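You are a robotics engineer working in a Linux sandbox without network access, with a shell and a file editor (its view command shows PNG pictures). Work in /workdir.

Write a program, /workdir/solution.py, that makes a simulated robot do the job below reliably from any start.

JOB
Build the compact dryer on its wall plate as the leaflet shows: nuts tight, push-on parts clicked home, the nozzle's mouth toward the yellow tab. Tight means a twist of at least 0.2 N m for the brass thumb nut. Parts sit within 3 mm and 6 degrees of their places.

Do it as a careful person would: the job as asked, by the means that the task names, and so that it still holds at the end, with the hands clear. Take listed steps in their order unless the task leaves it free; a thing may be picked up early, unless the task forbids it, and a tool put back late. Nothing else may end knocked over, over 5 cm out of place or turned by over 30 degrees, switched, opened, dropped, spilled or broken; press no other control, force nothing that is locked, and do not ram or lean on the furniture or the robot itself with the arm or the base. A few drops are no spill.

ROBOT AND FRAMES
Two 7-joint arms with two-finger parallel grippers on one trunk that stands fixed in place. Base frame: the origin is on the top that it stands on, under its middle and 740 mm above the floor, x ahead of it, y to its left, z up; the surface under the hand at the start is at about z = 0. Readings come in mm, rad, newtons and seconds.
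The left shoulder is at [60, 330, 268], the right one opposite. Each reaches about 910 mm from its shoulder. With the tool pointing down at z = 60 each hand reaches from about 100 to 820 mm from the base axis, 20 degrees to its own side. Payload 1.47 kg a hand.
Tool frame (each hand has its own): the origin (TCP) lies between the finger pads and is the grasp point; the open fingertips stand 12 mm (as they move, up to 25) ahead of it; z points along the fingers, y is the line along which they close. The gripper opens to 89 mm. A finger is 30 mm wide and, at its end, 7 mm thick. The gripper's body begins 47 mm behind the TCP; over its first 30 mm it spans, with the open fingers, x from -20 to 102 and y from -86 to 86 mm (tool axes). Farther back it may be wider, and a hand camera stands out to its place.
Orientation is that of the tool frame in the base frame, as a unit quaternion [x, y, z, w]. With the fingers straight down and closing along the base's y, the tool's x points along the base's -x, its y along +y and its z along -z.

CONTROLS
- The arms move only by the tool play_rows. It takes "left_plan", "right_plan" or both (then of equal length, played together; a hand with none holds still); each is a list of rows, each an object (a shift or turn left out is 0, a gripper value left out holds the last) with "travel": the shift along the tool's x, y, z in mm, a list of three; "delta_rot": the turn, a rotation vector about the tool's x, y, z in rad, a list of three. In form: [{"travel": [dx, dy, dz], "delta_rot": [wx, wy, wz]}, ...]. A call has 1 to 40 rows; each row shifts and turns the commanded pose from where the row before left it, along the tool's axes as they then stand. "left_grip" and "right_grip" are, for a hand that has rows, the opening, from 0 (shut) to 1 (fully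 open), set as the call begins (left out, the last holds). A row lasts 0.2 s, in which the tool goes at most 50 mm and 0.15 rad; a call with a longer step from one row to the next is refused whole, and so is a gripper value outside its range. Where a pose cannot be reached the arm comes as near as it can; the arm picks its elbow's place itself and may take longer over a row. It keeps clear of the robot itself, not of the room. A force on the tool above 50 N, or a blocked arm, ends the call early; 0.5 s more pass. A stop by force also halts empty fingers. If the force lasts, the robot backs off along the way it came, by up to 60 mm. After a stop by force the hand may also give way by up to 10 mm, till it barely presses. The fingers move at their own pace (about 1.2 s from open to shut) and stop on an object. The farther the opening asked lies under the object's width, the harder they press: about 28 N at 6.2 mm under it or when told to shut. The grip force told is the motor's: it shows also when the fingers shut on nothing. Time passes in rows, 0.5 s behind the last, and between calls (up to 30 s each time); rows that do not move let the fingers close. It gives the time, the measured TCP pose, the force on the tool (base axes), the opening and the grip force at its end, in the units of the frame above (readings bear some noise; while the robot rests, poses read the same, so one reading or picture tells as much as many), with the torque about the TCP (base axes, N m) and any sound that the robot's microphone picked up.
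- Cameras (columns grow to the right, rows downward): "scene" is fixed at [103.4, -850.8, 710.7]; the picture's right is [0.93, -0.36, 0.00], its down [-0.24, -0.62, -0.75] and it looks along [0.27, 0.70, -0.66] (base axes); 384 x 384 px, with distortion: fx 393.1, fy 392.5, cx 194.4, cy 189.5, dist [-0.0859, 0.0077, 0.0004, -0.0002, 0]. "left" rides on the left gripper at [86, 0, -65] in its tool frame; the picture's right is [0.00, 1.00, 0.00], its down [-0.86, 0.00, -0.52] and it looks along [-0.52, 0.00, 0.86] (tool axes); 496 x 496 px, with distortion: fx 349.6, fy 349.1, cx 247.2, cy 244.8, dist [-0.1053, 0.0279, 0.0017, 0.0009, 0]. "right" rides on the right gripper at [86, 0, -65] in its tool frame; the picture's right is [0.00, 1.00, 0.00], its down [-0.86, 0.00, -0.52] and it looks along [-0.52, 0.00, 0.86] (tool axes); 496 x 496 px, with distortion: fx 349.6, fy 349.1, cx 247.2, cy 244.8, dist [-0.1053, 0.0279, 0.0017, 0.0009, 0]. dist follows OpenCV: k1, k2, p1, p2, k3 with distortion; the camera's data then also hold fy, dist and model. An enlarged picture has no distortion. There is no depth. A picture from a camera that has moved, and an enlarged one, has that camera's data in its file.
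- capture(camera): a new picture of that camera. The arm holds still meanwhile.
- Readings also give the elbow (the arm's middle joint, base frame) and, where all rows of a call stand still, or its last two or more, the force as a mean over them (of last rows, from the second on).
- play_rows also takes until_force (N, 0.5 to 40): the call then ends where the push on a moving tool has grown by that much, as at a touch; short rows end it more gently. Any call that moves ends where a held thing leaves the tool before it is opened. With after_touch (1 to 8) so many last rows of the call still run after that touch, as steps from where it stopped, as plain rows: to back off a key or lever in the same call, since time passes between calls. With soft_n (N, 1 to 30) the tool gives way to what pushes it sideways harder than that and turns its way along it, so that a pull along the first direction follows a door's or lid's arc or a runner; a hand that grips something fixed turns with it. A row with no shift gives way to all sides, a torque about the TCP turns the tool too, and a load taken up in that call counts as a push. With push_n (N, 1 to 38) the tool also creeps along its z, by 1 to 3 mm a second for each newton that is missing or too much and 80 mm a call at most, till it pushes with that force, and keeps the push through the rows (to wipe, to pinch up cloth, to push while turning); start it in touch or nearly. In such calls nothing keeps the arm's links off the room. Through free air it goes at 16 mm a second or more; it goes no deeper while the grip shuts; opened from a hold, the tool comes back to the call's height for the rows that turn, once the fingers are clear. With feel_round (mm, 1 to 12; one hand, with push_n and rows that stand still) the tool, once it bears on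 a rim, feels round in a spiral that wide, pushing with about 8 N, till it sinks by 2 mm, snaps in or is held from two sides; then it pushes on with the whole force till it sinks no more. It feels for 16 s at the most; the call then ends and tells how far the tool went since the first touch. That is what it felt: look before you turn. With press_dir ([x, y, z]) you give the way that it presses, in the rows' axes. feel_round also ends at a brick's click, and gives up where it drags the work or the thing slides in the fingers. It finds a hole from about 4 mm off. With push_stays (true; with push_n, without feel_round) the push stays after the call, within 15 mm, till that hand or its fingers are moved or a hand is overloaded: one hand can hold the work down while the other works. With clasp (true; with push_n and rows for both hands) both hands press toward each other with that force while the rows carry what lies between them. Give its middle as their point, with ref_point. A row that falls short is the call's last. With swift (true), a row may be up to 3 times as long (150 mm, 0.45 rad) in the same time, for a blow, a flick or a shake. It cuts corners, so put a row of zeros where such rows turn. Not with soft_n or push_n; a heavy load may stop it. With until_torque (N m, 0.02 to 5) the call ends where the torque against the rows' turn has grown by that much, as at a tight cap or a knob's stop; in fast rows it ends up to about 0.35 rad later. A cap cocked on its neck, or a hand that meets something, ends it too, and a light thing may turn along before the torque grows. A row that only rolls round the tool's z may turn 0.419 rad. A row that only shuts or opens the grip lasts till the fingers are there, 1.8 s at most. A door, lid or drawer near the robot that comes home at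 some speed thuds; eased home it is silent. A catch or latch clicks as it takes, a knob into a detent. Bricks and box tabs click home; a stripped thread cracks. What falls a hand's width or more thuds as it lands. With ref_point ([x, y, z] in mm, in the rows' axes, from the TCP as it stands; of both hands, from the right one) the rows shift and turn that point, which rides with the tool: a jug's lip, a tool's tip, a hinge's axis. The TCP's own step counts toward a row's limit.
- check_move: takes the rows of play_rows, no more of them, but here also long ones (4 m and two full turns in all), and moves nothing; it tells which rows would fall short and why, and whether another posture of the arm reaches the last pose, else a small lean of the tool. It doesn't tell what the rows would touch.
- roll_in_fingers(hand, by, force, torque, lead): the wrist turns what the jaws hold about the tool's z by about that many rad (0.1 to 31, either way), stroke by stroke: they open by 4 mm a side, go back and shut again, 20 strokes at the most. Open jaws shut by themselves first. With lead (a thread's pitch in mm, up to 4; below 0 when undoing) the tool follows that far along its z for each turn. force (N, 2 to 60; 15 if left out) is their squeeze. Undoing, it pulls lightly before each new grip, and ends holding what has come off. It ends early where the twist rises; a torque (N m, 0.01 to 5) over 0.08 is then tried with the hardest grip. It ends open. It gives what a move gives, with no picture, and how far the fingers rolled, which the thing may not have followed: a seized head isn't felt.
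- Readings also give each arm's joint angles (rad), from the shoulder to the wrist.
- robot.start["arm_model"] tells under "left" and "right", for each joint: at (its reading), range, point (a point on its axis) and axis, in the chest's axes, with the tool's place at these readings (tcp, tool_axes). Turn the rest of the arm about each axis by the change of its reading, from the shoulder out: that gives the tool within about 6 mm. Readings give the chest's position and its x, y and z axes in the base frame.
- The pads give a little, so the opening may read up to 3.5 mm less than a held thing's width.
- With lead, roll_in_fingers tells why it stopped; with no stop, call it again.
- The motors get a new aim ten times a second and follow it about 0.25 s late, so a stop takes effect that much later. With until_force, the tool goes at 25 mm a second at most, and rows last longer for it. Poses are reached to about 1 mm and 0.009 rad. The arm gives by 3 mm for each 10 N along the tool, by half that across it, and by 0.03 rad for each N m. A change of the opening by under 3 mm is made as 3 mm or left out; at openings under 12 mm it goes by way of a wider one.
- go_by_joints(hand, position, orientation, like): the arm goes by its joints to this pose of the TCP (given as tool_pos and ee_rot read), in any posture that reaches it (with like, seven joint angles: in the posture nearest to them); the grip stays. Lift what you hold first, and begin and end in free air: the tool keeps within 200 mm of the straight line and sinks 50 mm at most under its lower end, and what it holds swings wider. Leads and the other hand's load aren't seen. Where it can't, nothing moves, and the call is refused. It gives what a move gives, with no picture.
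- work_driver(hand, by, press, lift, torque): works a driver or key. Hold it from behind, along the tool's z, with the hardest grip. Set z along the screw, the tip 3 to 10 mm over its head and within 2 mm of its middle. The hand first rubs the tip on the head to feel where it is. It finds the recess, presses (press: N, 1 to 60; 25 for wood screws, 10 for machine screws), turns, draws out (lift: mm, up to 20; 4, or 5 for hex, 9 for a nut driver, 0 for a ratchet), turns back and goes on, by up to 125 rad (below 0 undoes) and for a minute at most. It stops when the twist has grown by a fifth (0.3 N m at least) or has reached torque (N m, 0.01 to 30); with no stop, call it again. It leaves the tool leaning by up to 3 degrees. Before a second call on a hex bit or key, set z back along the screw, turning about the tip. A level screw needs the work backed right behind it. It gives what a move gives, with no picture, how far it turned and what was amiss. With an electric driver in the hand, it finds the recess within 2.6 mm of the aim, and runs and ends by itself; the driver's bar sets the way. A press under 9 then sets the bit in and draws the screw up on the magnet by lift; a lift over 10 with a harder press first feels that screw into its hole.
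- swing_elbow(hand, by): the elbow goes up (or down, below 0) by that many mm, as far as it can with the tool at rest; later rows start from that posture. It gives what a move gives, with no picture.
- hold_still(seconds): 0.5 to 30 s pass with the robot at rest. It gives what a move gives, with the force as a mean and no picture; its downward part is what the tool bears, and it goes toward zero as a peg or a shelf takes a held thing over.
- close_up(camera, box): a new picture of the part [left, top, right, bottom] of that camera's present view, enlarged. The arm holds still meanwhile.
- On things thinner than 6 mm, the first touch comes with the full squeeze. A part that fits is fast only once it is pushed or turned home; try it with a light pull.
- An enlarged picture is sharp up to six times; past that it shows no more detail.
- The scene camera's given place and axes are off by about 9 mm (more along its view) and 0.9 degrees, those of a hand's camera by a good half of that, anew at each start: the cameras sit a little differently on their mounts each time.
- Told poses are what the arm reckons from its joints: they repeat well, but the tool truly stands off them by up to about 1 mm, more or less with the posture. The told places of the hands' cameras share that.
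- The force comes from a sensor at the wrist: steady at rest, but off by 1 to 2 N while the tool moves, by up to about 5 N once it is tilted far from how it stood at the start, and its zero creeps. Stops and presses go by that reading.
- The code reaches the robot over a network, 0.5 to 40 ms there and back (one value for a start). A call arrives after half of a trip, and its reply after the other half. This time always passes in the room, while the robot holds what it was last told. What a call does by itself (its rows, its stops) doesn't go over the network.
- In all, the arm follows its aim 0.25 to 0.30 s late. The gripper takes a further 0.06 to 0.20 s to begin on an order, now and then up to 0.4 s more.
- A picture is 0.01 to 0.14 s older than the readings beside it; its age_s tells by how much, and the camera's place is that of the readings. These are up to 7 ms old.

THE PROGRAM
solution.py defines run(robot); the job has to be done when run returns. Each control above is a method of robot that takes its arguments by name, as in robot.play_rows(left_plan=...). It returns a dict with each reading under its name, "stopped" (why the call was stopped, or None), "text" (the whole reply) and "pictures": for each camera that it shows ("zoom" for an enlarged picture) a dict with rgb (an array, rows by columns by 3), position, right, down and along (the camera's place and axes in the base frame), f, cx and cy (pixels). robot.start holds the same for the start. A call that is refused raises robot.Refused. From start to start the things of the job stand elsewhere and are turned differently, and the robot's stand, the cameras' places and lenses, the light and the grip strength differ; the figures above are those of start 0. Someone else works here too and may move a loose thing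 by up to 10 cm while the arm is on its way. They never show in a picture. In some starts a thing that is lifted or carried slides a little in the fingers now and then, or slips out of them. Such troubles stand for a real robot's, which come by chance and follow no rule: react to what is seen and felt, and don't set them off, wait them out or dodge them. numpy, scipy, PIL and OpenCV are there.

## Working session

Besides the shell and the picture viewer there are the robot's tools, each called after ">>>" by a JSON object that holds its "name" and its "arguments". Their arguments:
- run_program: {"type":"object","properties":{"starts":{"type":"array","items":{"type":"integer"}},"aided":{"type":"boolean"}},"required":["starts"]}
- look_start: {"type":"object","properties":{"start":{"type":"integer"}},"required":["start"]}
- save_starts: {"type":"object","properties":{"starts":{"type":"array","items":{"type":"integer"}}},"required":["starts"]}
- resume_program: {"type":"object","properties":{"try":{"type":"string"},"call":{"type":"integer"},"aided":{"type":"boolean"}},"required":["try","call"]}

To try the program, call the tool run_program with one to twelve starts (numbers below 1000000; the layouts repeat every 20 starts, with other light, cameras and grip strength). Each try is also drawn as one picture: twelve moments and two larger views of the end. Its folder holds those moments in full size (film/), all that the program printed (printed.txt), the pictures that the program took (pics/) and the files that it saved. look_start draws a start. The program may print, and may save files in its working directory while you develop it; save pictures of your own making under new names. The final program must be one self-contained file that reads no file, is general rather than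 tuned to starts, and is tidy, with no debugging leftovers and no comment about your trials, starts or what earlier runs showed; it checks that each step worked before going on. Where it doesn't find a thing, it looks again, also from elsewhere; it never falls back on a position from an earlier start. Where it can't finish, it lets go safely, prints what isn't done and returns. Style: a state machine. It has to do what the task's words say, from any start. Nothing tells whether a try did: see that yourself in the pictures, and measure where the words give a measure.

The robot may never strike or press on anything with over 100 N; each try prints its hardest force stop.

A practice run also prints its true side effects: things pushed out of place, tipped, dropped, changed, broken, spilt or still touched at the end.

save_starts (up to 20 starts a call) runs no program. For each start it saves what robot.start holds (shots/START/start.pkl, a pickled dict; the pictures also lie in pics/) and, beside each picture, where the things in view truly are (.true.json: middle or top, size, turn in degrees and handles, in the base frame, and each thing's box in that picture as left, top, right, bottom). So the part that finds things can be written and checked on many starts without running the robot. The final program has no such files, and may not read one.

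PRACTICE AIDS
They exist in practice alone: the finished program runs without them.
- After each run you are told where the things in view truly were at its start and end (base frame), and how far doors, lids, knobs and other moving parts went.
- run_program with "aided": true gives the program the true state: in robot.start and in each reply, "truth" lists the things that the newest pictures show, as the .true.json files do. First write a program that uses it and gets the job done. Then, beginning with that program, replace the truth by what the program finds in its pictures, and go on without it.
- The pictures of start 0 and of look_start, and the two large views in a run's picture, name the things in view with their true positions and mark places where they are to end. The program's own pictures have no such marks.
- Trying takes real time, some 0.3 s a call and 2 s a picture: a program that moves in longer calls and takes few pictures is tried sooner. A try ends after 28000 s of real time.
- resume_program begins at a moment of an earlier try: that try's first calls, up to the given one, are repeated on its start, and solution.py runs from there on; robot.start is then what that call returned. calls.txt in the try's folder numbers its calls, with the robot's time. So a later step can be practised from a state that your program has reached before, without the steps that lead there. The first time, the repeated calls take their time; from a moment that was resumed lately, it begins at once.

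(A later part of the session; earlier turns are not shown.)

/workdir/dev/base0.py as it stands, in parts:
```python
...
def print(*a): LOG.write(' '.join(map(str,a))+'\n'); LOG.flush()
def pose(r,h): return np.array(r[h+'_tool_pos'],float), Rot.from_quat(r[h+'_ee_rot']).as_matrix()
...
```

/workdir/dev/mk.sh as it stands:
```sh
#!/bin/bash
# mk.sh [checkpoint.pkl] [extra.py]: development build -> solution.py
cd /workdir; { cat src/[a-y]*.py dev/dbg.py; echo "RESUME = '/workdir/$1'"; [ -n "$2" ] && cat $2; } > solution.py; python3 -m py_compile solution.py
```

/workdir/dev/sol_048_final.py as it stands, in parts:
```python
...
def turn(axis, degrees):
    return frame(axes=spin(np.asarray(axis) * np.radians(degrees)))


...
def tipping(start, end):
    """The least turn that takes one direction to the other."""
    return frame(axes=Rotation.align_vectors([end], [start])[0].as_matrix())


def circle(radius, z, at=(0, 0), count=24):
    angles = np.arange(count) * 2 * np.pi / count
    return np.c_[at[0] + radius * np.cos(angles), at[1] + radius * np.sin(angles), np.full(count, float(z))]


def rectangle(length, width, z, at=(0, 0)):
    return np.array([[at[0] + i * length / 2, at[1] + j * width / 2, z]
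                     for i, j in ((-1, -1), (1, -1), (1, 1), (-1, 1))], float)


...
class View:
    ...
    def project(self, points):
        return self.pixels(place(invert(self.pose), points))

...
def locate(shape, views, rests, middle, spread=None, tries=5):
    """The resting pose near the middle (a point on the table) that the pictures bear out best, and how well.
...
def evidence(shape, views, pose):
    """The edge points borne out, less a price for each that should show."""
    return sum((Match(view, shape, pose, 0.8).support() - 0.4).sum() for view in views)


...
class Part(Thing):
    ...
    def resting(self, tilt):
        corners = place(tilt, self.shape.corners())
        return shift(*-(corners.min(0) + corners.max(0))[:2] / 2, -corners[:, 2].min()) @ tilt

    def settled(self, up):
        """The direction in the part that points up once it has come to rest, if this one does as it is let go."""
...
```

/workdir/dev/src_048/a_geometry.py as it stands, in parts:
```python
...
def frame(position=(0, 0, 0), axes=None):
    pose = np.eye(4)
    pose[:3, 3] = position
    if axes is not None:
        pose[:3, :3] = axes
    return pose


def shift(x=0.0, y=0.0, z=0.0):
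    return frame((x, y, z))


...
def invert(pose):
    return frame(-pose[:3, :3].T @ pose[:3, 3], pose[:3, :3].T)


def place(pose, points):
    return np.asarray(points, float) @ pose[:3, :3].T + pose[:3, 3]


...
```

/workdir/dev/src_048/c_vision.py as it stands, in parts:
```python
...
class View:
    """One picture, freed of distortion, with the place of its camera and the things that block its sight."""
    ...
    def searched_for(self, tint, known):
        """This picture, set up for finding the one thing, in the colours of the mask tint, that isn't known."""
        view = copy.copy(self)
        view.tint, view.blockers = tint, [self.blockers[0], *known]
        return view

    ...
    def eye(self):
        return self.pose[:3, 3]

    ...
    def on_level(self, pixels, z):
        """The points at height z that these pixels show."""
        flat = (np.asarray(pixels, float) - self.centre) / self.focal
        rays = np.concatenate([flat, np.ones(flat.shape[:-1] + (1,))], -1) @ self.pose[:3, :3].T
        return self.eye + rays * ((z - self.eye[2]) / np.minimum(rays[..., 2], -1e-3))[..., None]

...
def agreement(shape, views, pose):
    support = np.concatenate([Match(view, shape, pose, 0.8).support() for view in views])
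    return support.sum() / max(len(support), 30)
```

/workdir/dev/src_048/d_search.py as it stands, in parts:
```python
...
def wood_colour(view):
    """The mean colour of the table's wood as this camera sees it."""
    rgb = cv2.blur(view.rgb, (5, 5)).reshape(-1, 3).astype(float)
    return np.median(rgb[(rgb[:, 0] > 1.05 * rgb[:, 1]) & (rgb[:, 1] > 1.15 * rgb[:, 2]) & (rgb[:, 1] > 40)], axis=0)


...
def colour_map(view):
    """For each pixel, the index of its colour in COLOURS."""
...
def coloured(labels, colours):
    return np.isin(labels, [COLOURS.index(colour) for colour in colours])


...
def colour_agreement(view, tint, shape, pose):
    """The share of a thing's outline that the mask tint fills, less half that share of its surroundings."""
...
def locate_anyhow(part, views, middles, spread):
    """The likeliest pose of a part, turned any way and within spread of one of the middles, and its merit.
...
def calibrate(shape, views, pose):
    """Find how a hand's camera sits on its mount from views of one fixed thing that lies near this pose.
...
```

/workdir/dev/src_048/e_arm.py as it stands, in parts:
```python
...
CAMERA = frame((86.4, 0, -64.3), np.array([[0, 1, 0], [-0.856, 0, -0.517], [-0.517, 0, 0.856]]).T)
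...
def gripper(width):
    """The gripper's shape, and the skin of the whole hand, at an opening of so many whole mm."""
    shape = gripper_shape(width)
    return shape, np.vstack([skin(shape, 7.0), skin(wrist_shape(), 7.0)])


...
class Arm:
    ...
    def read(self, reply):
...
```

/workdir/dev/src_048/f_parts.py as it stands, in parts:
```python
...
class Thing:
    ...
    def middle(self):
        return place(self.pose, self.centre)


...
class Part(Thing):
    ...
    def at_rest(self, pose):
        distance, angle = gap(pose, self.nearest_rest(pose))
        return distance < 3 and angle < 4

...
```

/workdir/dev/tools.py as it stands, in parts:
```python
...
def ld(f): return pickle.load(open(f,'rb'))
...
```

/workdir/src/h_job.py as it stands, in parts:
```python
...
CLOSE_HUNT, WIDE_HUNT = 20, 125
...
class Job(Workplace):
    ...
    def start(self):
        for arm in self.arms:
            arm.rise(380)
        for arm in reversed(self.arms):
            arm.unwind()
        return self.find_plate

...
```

View /workdir/pics/a.png

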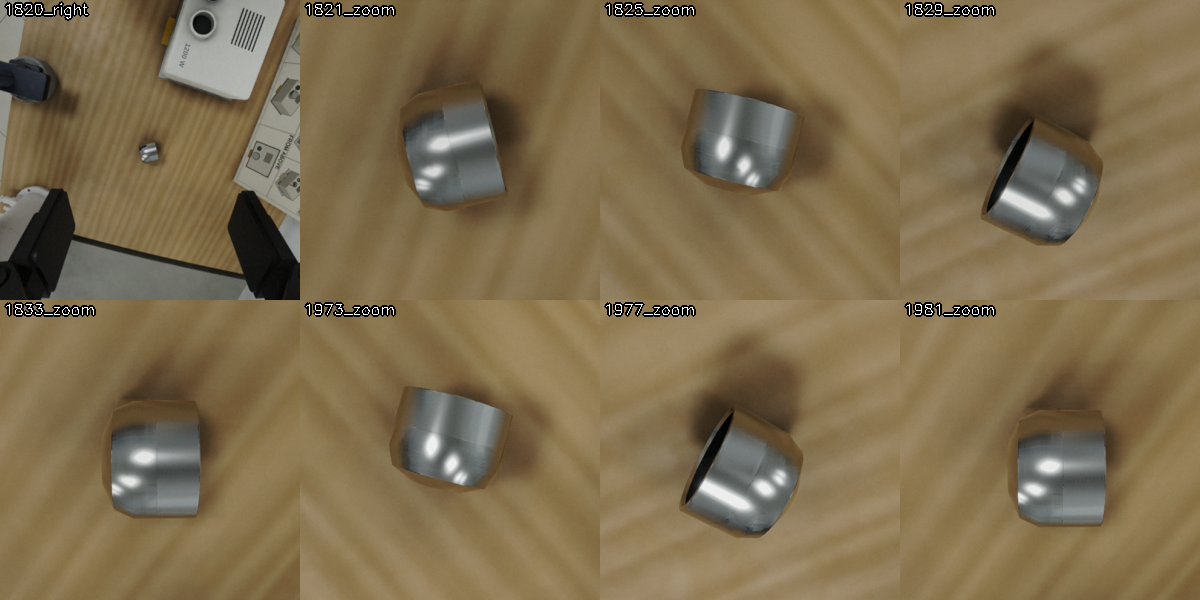

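```bash
cd /workdir && cat > dev/t_noz.py <<'E'
exec(open('/workdir/dev/data.py').read())
import time, json, glob
def log(*a): pass
class R:
    Refused=KeyError
    def __init__(s): s.start=ld('/workdir/shots/0/start.pkl')
P='/workdir/runs/048_start173/pics/'
def pic(n):
    d=json.load(open(P+f'{n:03d}_zoom.json')); d['rgb']=cv2.imread(P+f'{n:03d}_zoom.png')[:,:,::-1].copy(); return d
def told(d): return frame(d['position'],np.array([d['right'],d['down'],d['along']]).T)
def view(n,mount,wood=None):
    d=pic(n); return View(d,mount,[(gripper(88)[0],told(d)@invert(CAMERA))],wood)
job=Job(R()); part=job.parts[-1]
if not os.path.exists('/workdir/dev/m173.pkl'):
    zs=sorted(int(os.path.basename(f).split('_')[0]) for f in glob.glob(P+'*_zoom.json'))[:10]; print(zs)
    M=[]
    for grp in (zs[:5],zs[5:]):
        vs=[view(n,np.eye(4)) for n in grp]; pose,m=calibrate(job.plate.shape,vs,shift(365,190,0)); M.append(m)
        print([round(agreement(job.plate.shape,[v],pose),2) for v in vs],pose[:3,3])
    W=[]
    for s in ('left','right'):
        f=sorted(glob.glob(P+f'*_{s}.json'))[1]; d=json.load(open(f)); d['rgb']=cv2.imread(f[:-4]+'png')[:,:,::-1].copy(); W.append(wood_colour(View(d)))
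    pickle.dump((M,W),open('/workdir/dev/m173.pkl','wb'))
M,W=ld('/workdir/dev/m173.pkl')
SETS={'a':(0,(821,826,830)),'b':(0,(973,978,982)),'c':(0,(1127,1132,1136)),'d':(0,(1441,1445,1449)),'e':(1,(1559,1564,1568)),'f':(1,(1825,1829,1833)),'g':(1,(1973,1977,1981)),'h':(1,(2153,2157,2161)),'i':(1,(1676,1681,1685))}
def load(k):
    a,ns=SETS[k]; vs=[view(n,M[a],W[a]) for n in ns]
    mid=vs[0].on_level(vs[0].size/2,25)
    return [v.searched_for(coloured(colour_map(v),part.colours),[]) for v in vs],mid
if __name__=='__main__':
  for k in sys.argv[1:]:
    vs,mid=load(k); t0=time.time(); pose,merit=locate_anyhow(part,vs,[mid],CLOSE_HUNT)
    print(k,f'merit {merit:.2f}',np.round(place(pose,part.centre),1),'z',np.round(pose[:3,2],2),'x',np.round(pose[:3,0],2),'rest',part.at_rest(pose),'agreed',[round(agreement(part.shape,[v],pose),2) for v in vs],'tint',[round(colour_agreement(v,v.tint,part.shape,pose),2) for v in vs],f'{time.time()-t0:.0f}s',flush=True)
    pickle.dump(pose,open(f'/workdir/dev/noz_{k}.pkl','wb'))
E
cat > dev/stop_set.py <<'E'

_rec = Job.recover; _CNT = [0]
def recover(self):
    _CNT[0] += 1
    log("THINGS", *[f"{p.name}:{np.round(p.middle())}" for p in self.parts if p.pose is not None])
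    return self.report if _CNT[0] >= 4 else _rec(self)
Job.recover = recover
_ck = checkpoint
def checkpoint(job):
    _ck(job)
    if any(p.fitted and "heater" in p.name for p in job.parts): job.choose = job.finish
E
dev/mk.sh none dev/stop_set.py; cat dev/data.py | head -5; nproc; (python3 dev/t_noz.py > /tmp/noz0.txt 2>&1; for s in "a b c" "d e f" "g h i"; do python3 dev/t_noz.py $s >> /tmp/noz.txt 2>&1; done) > /dev/null 2>&1 &
sleep 25; cat /tmp/noz0.txt /tmp/noz.txt
```

```text
exec(open('/workdir/dev/tools.py').read())
SHORT={'white capacitor':'capacitor','fan motor':'motor','black fan housing':'housing','blue timer':'timer','green terminal block':'terminal','red fuse carrier':'fuse','orange fan':'fan','brass thumb nut':'nut','yellow air filter':'filter','brown heater':'heater','white dryer cover':'cover','air nozzle':'nozzle','teal button cap':'button','dryer wall plate':'plate','dryer leaflet':'leaflet'}
def truth(start):
    L=start%20; out={}
    def add(t):
2
[17, 20, 24, 29, 32, 43, 48, 51, 56, 60]
[np.float64(0.84), np.float64(0.8), np.float64(0.84), np.float64(0.77), np.float64(0.82)] [362.99 190.83  -0.  ]
[np.float64(0.83), np.float64(0.76), np.float64(0.83), np.float64(0.77), np.float64(0.84)] [364.57 190.66  -0.  ]
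a merit 0.59 [472.  484.3  27.6] z [ 0.27 -0.96  0.  ] x [ 0.96  0.27 -0.11] rest False agreed [np.float64(0.41), np.float64(0.33), np.float64(0.37)] tint [np.float64(0.82), np.float64(0.62), np.float64(0.78)] 11s
```

>>> {"name": "run_program", "arguments": {"starts": [169], "aided": true}}

```text
start 169: the program ran to its end; ended at 1184 s after 570 calls; force stops 0; side effects: none; picture: runs/049_start169/film.png
truly, at the start (base frame, mm): white capacitor middle [508.0, -122.0, 26.0], turned -151.0 degrees; fan motor middle [235.0, -287.0, 27.0], turned -97.0 degrees; black fan housing middle [570.0, -461.0, 30.0], turned -92.0 degrees; blue timer middle [378.0, -302.0, 14.0], turned 132.0 degrees; green terminal block middle [194.0, -358.0, 8.0], turned 15.0 degrees; orange fan middle [400.0, -456.0, 11.0], turned -9.0 degrees; brass thumb nut middle [430.0, -360.0, 10.0], turned -101.0 degrees; brass thumb nut middle [165.0, -147.0, 10.0], turned 98.0 degrees; yellow air filter middle [291.0, -418.0, 9.0], turned 100.0 degrees; brown heater middle [480.0, 83.0, 20.0], turned -155.0 degrees; white dryer cover middle [482.0, 283.0, 56.0], turned 40.0 degrees; teal button cap middle [308.0, 114.0, 10.0], turned 129.0 degrees; dryer wall plate middle [357.0, -110.0, 41.0], turned -90.0 degrees; dryer leaflet middle [639.0, -160.0, 133.0], turned -90.0 degrees
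truly, at the end (base frame, mm): white capacitor middle [354.0, -175.0, 30.0], turned -168.0 degrees; black fan housing middle [391.0, -87.0, 54.0], turned -90.0 degrees; blue timer middle [413.0, -178.0, 26.0], turned 89.0 degrees; green terminal block middle [305.0, -169.0, 18.0], turned -90.0 degrees; red fuse carrier middle [316.0, -47.0, 20.0], turned -90.0 degrees; orange fan middle [402.0, -87.0, 53.0], turned 60.0 degrees; brass thumb nut middle [402.0, -34.0, 80.0], turned 13.0 degrees; brass thumb nut middle [401.0, -142.0, 80.0], turned 147.0 degrees; yellow air filter middle [291.0, -418.0, 9.0], turned 100.0 degrees; brown heater middle [318.0, -109.0, 43.0], turned 126.0 degrees; white dryer cover middle [482.0, 283.0, 56.0], turned 40.0 degrees; air nozzle middle [142.0, 164.0, 21.0], turned -36.0 degrees; teal button cap middle [308.0, 114.0, 10.0], turned 129.0 degrees; white valve head middle [415.0, 590.0, 26.0], turned -90.0 degrees; white valve head middle [415.0, 540.0, 26.0], turned -90.0 degrees; white valve head middle [415.0, 490.0, 26.0], turned -90.0 degrees
Setback with the timer: the timer has moved.
Not fitted: air filter, cover, button cap, nozzle (the timer has moved).
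```

```bash
cd /workdir; sed 's/np.float64//g' /tmp/noz.txt; L=runs/049_start169/log.txt; n=$(grep -n CHECKPOINT $L | sed -n 10p | cut -d: -f1); grep CHECKPOINT $L | tail -2; tail -n +$n $L | grep -v "  miss\|  ov" | cut -c1-330 | head -50
```

```text
a merit 0.59 [472.  484.3  27.6] z [ 0.27 -0.96  0.  ] x [ 0.96  0.27 -0.11] rest False agreed [(0.41), (0.33), (0.37)] tint [(0.82), (0.62), (0.78)] 11s
b merit 0.44 [471.9 489.3  32.2] z [-0.31  0.95 -0.01] x [-0.52 -0.18 -0.84] rest False agreed [(0.35), (0.18), (0.21)] tint [(0.75), (0.57), (0.7)] 12s
c merit 0.60 [471.8 484.1  27. ] z [ 0.27 -0.96  0.  ] x [ 0.96  0.27 -0.11] rest False agreed [(0.44), (0.31), (0.37)] tint [(0.83), (0.62), (0.79)] 11s
d merit 0.74 [472.8 484.6  26.1] z [ 0.31 -0.95 -0.02] x [0.91 0.3  0.29] rest True agreed [(0.59), (0.57), (0.42)] tint [(0.82), (0.62), (0.79)] 11s
e merit 0.48 [306.1 -77.   39.7] z [0.84 0.54 0.05] x [ 0.06  0.01 -1.  ] rest False agreed [(0.28), (0.21), (0.29)] tint [(0.76), (0.69), (0.7)] 11s
f merit 0.49 [302.7 -75.6  33.5] z [ 0.87  0.49 -0.07] x [-0.09  0.02 -1.  ] rest False agreed [(0.22), (0.27), (0.3)] tint [(0.8), (0.75), (0.67)] 11s
g merit 0.54 [299.2 -79.5  42.6] z [-0.86 -0.51  0.05] x [ 0.11 -0.27 -0.96] rest False agreed [(0.24), (0.36), (0.39)] tint [(0.72), (0.67), (0.72)] 11s
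h merit 0.48 [306.  -76.5  42.7] z [0.84 0.54 0.06] x [ 0.07 -0.01 -1.  ] rest False agreed [(0.23), (0.24), (0.33)] tint [(0.74), (0.69), (0.68)] 10s
i merit 0.49 [305.8 -76.7  42.4] z [0.84 0.54 0.06] x [ 0.09 -0.02 -1.  ] rest False agreed [(0.28), (0.25), (0.29)] tint [(0.75), (0.68), (0.69)] 10s
CHECKPOINT 497 wall 847 cpu 121
CHECKPOINT 566 wall 938 cpu 137
CHECKPOINT 497 wall 847 cpu 121
STATE choose thumb nut
  #499 t1068.9 play r plan=15 [498.5, -376.8, 294.2] F [0.4, 1.3, -0.1] w 88.8 e565 
  #500 t1072.3 play r plan=14 [337.4, -659.7, 430.3] F [1.1, 0.8, -0.5] w 88.8 e564 
  #502 t1074.9 play l plan=10 [472.7, 507.0, 316.7] F [0.1, 0.0, -0.3] w 88.8 e565 
  #503 t1077.4 play l plan=10 [526.7, 298.8, 203.1] F [0.2, 0.0, -0.3] w 88.8 e560 
  #504 t1080.0 play l plan=10 [478.8, 81.2, 90.9] F [0.6, 0.0, -0.1] w 88.8 e537 
transfer heater left False 78.0 89.0 pick [-30.59 487.99  25.62 -32.14  -0.     0.  ] put [-36.32 421.88  25.64 -90.     0.     0.  ] [368.58 103.1   20.  ]
STATE inspect heater
inspect evidence 84.36 84.42 (np.float64(0.0017740952662061262), np.float64(0.0011367803541409598))
inspect 1.04 0.01
shows heater 1.14 0.79 0.98 [480.42  82.56  19.94] -0.0
STATE grasp heater
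  #506 t1081.5 play l plan=1 grip=1.0 [479.5, 82.7, 65.9] F [0.2, 0.1, -0.1] w 88.8 e530 
  #507 t1084.2 play l plan=11 until_force=6 [479.2, 82.6, 25.7] F [0.6, 0.4, -0.6] w 88.8 e516 
shows heater 1.13 0.8 0.91 [480.01  82.67  20.49] -0.0
grasp off 0.8 [ 0.26 -0.75 -0.49]
  #509 t1086.0 play l plan=2 grip=0.74 [479.3, 82.6, 26.1] F [0.7, 0.3, 0.4] w 77.5 e516 
STATE carry heater
  #511 t1088.2 play l plan=8 [438.8, 80.5, 88.1] F [0.6, 0.2, -1.0] w 77.5 e547 
  #512 t1090.2 play l plan=7 [399.7, 80.5, 48.9] F [0.5, 0.3, -1.0] w 77.5 e546 
STATE set_down heater
hold firm 0.82 [ 0.14 -0.79  0.12] [-0.04  0.   -0.27]
hold loose 0.81 [-0.08 -0.79  0.3 ] [ 0.02  7.32 -0.17]
  #514 t1091.3 play l plan=1 [399.1, 80.6, 36.0] F [0.1, 0.3, -1.2] w 77.5 e542 
  #515 t1093.6 play l plan=14 until_force=2.5 [399.5, 80.6, 26.4] F [0.5, 0.5, -0.4] w 77.5 e538 stopped in row 9 (left hand): FORCE
  #516 t1095.0 play l plan=2 grip=1.0 [398.7, 81.2, 26.4] F [0.3, 0.0, -0.1] w 88.8 e538 
  #517 t1096.2 play l plan=3 [398.0, 81.7, 91.8] F [0.4, 0.3, -0.2] w 88.8 e557 
STATE survey heater
STATE choose heater
  #519 t1102.8 play l plan=15 [480.4, 390.2, 266.3] F [0.4, 0.3, -0.5] w 88.8 e565 
  #520 t1107.0 play l plan=14 [337.3, 659.4, 430.5] F [0.5, 0.2, -0.7] w 88.8 e565 
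  #522 t1110.2 play r plan=13 [512.0, -454.6, 315.1] F [0.4, 1.3, -0.1] w 88.8 e561 
  #523 t1113.1 play r plan=12 [543.9, -188.3, 210.0] F [0.2, 1.4, 0.0] w 88.8 e542 
  #524 t1116.2 play r plan=12 [434.4, 54.2, 84.6] F [-0.7, 1.6, 0.0] w 88.8 e488 
  #525 t1117.0 play r plan=1 [437.3, 52.7, 84.0] F [-0.3, 2.1, 0.0] w 88.8 e487 
transfer heater right False 40.0 66.0 pick [ 49.5  533.16  31.27 -85.82   0.61   0.04] put [ 51.13 523.97  46.89 -40.02  -0.62  -0.74] [400.  80.   0.]
STATE inspect heater
inspect evidence 158.64 158.72 (np.float64(0.00954608212330394), np.float64(0.003796980728863467))
inspect 2.05 0.34
shows heater 1.23 0.88 0.91 [399.84  81.87  20.02] 0.0
STATE grasp heater
  #527 t1119.1 play r plan=1 grip=0.74 [425.0, 62.9, 64.1] F [-0.2, 1.6, -0.2] w 66.0 e482 
  #528 t1121.8 play r plan=11 until_force=6 [406.2, 77.0, 31.6] F [-0.2, 1.6, -0.3] w 66.0 e472 
shows heater 1.24 0.88 0.9 [400.24  81.9   20.68] 0.0
grasp off 0.88 [ 0.01 -0.46 -0.35]
  #530 t1123.8 play r plan=2 grip=0.31 [406.2, 76.8, 31.7] F [-0.5, 1.7, 0.1] w 39.3 e473 
STATE carry heater
  #532 t1125.8 play r plan=7 [434.6, 54.8, 93.8] F [0.1, 1.7, -1.1] w 39.3 e500 
  #533 t1127.8 play r plan=7 [416.8, 64.9, 100.1] F [0.5, 1.3, 0.0] w 39.3 e539 
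```

```bash
cd /workdir && cp dev/sol_048_final.py solution.py && cat > dev/t_noz2.py <<'E'
exec(open('/workdir/dev/t_noz.py').read().split("if __name__")[0])
t0=time.time(); ups=[]
for i in range(300):
    z=1-(2*i+1)/300; a=np.radians(137.5*i); u=part.settled(np.array([np.sqrt(1-z*z)*np.cos(a),np.sqrt(1-z*z)*np.sin(a),z]))
    for e in ups:
        if e[0]@u>0.995: e[1]+=1; break
    else: ups.append([u,1])
for u,n in ups: print(np.round(u,2),n,round(place(part.resting(tipping(u,Z)),part.centre)[2],1))
print(time.time()-t0)
rests=[(part.resting(tipping(u,Z)),360) for u,n in ups]
ims=[]
for k in 'bef':
    vs,mid=load(k); t0=time.time()
    for r in rests:
        pose,ag=locate(part.shape,vs,[r],mid*(1,1,0),tries=3)
        print(k,np.round(pose[2,:3],2),np.round(place(pose,part.centre),1),'z',np.round(pose[:3,2],2),f'ag {ag:.2f} tint {np.mean([colour_agreement(v,v.tint,part.shape,pose) for v in vs]):.2f} ev {evidence(part.shape,vs,pose):.0f}')
    print(time.time()-t0)
# cover in 169
P2='/workdir/runs/048_start169/pics/'
cov=job.parts[-3]; heat=job.parts[-5]
for f in ('086_left','498_left','482_left','534_right'):
    d=json.load(open(P2+f+'.json')); d['rgb']=cv2.imread(P2+f+'.png')[:,:,::-1].copy(); v=View(d)
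    im=d['rgb'][:,:,::-1].copy()
    for c in place(shift(482,283,0)@turn(Z,130),np.vstack([rectangle(175,195,z) for z in np.linspace(0,96,12)])):
        p=v.project(c[None])[0]
        if np.all(np.abs(p)<2000): cv2.circle(im,tuple(int(x) for x in p),3,(255,0,255),-1)
    p=v.project(np.array([[480,83,20.]]))[0]; cv2.circle(im,tuple(int(x) for x in p),4,(0,255,0),-1)
    ims.append(im)
cv2.imwrite('/workdir/pics/a.png',np.vstack([np.hstack(ims[:2]),np.hstack(ims[2:])]))
E
python3 dev/t_noz2.py
```

```text
[0. 0. 1.] 57 21.0
[0.9  0.   0.45] 27 29.1
[ 0.67 -0.51  0.55] 3 30.6
[ 0.29 -0.96  0.  ] 43 25.6
[ 0.28  0.96 -0.02] 42 25.6
[0.67 0.51 0.55] 1 30.6
[-0.99 -0.13  0.  ] 4 31.8
[-0.92 -0.38 -0.02] 4 31.3
[-0.99  0.13 -0.02] 4 31.7
[-0.92  0.38  0.  ] 4 31.4
[ 0.16 -0.93 -0.34] 15 26.1
[ 0.16  0.93 -0.34] 16 26.1
[-0.93 -0.12 -0.34] 2 31.4
[-0.87 -0.36 -0.34] 3 31.1
[-0.93  0.12 -0.34] 1 31.4
[1. 0. 0.] 2 32.0
[-0.87  0.36 -0.34] 1 31.1
[ 0.09  0.01 -1.  ] 71 20.6
0.4874560832977295
b [0. 0. 1.] [470.5 487.3  21. ] z [-0. -0.  1.] ag 0.22 tint 0.61 ev -156
b [0.9  0.   0.45] [474.8 490.2  29.1] z [ 0.9  -0.01  0.45] ag 0.17 tint 0.63 ev -234
b [ 0.67 -0.51  0.55] [465.9 489.5  30.6] z [-0.84  0.02  0.55] ag 0.13 tint 0.66 ev -267
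b [ 0.29 -0.96  0.  ] [467.6 488.1  25.6] z [-0.31  0.95  0.  ] ag 0.23 tint 0.63 ev -185
b [ 0.28  0.96 -0.02] [473.7 485.   25.6] z [ 0.3  -0.95 -0.02] ag 0.51 tint 0.74 ev 121
b [0.67 0.51 0.55] [472.4 488.3  30.6] z [ 0.18 -0.82  0.55] ag 0.17 tint 0.61 ev -222
b [-0.99 -0.13  0.  ] [473.7 484.5  31.8] z [ 0.31 -0.95  0.  ] ag 0.23 tint 0.69 ev -242
b [-0.92 -0.38 -0.02] [471.3 488.9  31.3] z [-0.3   0.95 -0.02] ag 0.20 tint 0.66 ev -285
b [-0.99  0.13 -0.02] [473.3 489.6  31.7] z [-0.3   0.96 -0.02] ag 0.21 tint 0.70 ev -268
b [-0.92  0.38  0.  ] [471.5 483.7  31.4] z [ 0.28 -0.96  0.  ] ag 0.23 tint 0.72 ev -245
b [ 0.16 -0.93 -0.34] [475.2 482.1  26.1] z [ 0.87 -0.35 -0.34] ag 0.17 tint 0.60 ev -280
b [ 0.16  0.93 -0.34] [469.7 484.5  26.1] z [-0.37  0.86 -0.34] ag 0.12 tint 0.58 ev -314
b [-0.93 -0.12 -0.34] [468.2 486.9  31.4] z [ 0.94  0.01 -0.34] ag 0.13 tint 0.62 ev -408
b [-0.87 -0.36 -0.34] [467.8 489.6  31.1] z [-0.94  0.11 -0.34] ag 0.16 tint 0.63 ev -402
b [-0.93  0.12 -0.34] [468.6 488.2  31.4] z [-0.83 -0.44 -0.34] ag 0.17 tint 0.64 ev -374
b [ 1. -0. -0.] [472.9 483.5  32. ] z [ 0.33 -0.94 -0.  ] ag 0.20 tint 0.68 ev -188
b [-0.87  0.36 -0.34] [468.4 490.8  31.2] z [ 0.22 -0.92 -0.34] ag 0.14 tint 0.62 ev -382
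b [ 0.09  0.01 -1.  ] [471.3 487.7  20.5] z [ 0.09  0.03 -1.  ] ag 0.17 tint 0.65 ev -255
6.988087177276611
e [-0. -0.  1.] [308.9 -84.6  21. ] z [ 0. -0.  1.] ag 0.20 tint 0.56 ev -186
e [ 0.9  -0.    0.45] [304.6 -80.3  29.1] z [-0.65  0.61  0.45] ag 0.18 tint 0.56 ev -191
e [ 0.67 -0.51  0.55] [300.2 -78.2  30.6] z [ 0.62 -0.56  0.55] ag 0.15 tint 0.51 ev -255
e [ 0.29 -0.96  0.  ] [300.9 -71.3  25.7] z [0.88 0.48 0.  ] ag 0.21 tint 0.65 ev -167
e [ 0.28  0.96 -0.02] [297.6 -76.4  25.6] z [-0.86 -0.52 -0.02] ag 0.16 tint 0.68 ev -251
e [0.67 0.51 0.55] [307.4 -79.4  30.6] z [-0.66  0.51  0.55] ag 0.15 tint 0.50 ev -247
e [-0.99 -0.13  0.  ] [300.  -80.5  31.8] z [-0.87 -0.5   0.  ] ag 0.22 tint 0.73 ev -239
e [-0.92 -0.38 -0.02] [307.5 -83.6  31.4] z [ 0.84  0.54 -0.02] ag 0.18 tint 0.71 ev -269
e [-0.99  0.13 -0.02] [303.6 -76.7  31.7] z [ 0.88  0.48 -0.02] ag 0.22 tint 0.75 ev -224
e [-0.92  0.38  0.  ] [297.9 -77.5  31.4] z [-0.88 -0.48  0.  ] ag 0.19 tint 0.68 ev -280
e [ 0.16 -0.93 -0.34] [310.4 -80.8  26.1] z [ 0.31 -0.89 -0.34] ag 0.17 tint 0.56 ev -270
e [ 0.16  0.93 -0.34] [306.7 -72.8  26.1] z [ 0.82 -0.45 -0.34] ag 0.15 tint 0.51 ev -287
e [-0.93 -0.12 -0.34] [307.8 -77.3  31.5] z [-0.83 -0.45 -0.34] ag 0.18 tint 0.62 ev -369
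e [-0.87 -0.36 -0.34] [308.1 -82.   31.1] z [ 0.43 -0.84 -0.34] ag 0.15 tint 0.58 ev -370
e [-0.93  0.12 -0.34] [300.8 -74.5  31.4] z [-0.63  0.7  -0.34] ag 0.15 tint 0.58 ev -377
e [ 1. -0. -0.] [300.2 -80.1  32.1] z [-0.86 -0.5  -0.  ] ag 0.47 tint 0.76 ev 62
e [-0.87  0.36 -0.34] [302.1 -71.8  31.1] z [-0.53  0.78 -0.34] ag 0.15 tint 0.54 ev -384
e [ 0.09  0.01 -1.  ] [306.2 -76.6  20.5] z [-0.09  0.01 -1.  ] ag 0.18 tint 0.60 ev -258
6.5792152881622314
f [-0. -0.  1.] [309.7 -84.1  21. ] z [ 0. -0.  1.] ag 0.16 tint 0.55 ev -216
f [0.9  0.   0.45] [303.9 -79.3  29.1] z [-0.63  0.63  0.45] ag 0.19 tint 0.57 ev -184
f [ 0.67 -0.51  0.55] [311.3 -82.9  30.6] z [ 0.32 -0.78  0.55] ag 0.14 tint 0.57 ev -252
f [ 0.29 -0.96  0.  ] [300.9 -71.2  25.6] z [0.88 0.47 0.  ] ag 0.20 tint 0.65 ev -177
f [ 0.28  0.96 -0.02] [311.1 -74.1  25.6] z [ 0.64 -0.77 -0.02] ag 0.16 tint 0.48 ev -252
f [0.67 0.51 0.55] [307.8 -78.7  30.6] z [-0.67  0.5   0.55] ag 0.16 tint 0.50 ev -233
f [-0.99 -0.13 -0.  ] [299.7 -81.6  31.8] z [-0.85 -0.53 -0.  ] ag 0.23 tint 0.71 ev -226
f [-0.92 -0.38 -0.02] [307.6 -83.3  31.3] z [ 0.85  0.53 -0.02] ag 0.20 tint 0.71 ev -244
f [-0.99  0.13 -0.02] [305.4 -79.7  31.7] z [ 0.86  0.51 -0.02] ag 0.22 tint 0.75 ev -222
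f [-0.92  0.38  0.  ] [302.9 -74.7  31.4] z [0.88 0.48 0.  ] ag 0.21 tint 0.71 ev -232
f [ 0.16 -0.93 -0.34] [310.8 -80.8  26.1] z [ 0.32 -0.89 -0.34] ag 0.17 tint 0.56 ev -264
f [ 0.16  0.93 -0.34] [305.9 -72.3  26.1] z [-0.6   0.73 -0.34] ag 0.15 tint 0.55 ev -283
f [-0.93 -0.12 -0.34] [306.9 -76.1  31.4] z [-0.46  0.82 -0.34] ag 0.16 tint 0.59 ev -353
f [-0.87 -0.36 -0.34] [305.6 -72.2  31.1] z [-0.87 -0.35 -0.34] ag 0.17 tint 0.60 ev -381
f [-0.93  0.12 -0.34] [307.1 -76.1  31.5] z [ 0.43 -0.84 -0.34] ag 0.17 tint 0.61 ev -348
f [1. 0. 0.] [300.4 -80.4  32.1] z [-0.86 -0.51  0.  ] ag 0.51 tint 0.75 ev 90
f [-0.87  0.36 -0.34] [298.3 -81.2  31.1] z [-0.56  0.75 -0.34] ag 0.14 tint 0.60 ev -390
f [ 0.09  0.01 -1.  ] [306.  -76.3  20.6] z [-0.09  0.01 -1.  ] ag 0.16 tint 0.60 ev -285
6.583048105239868
```

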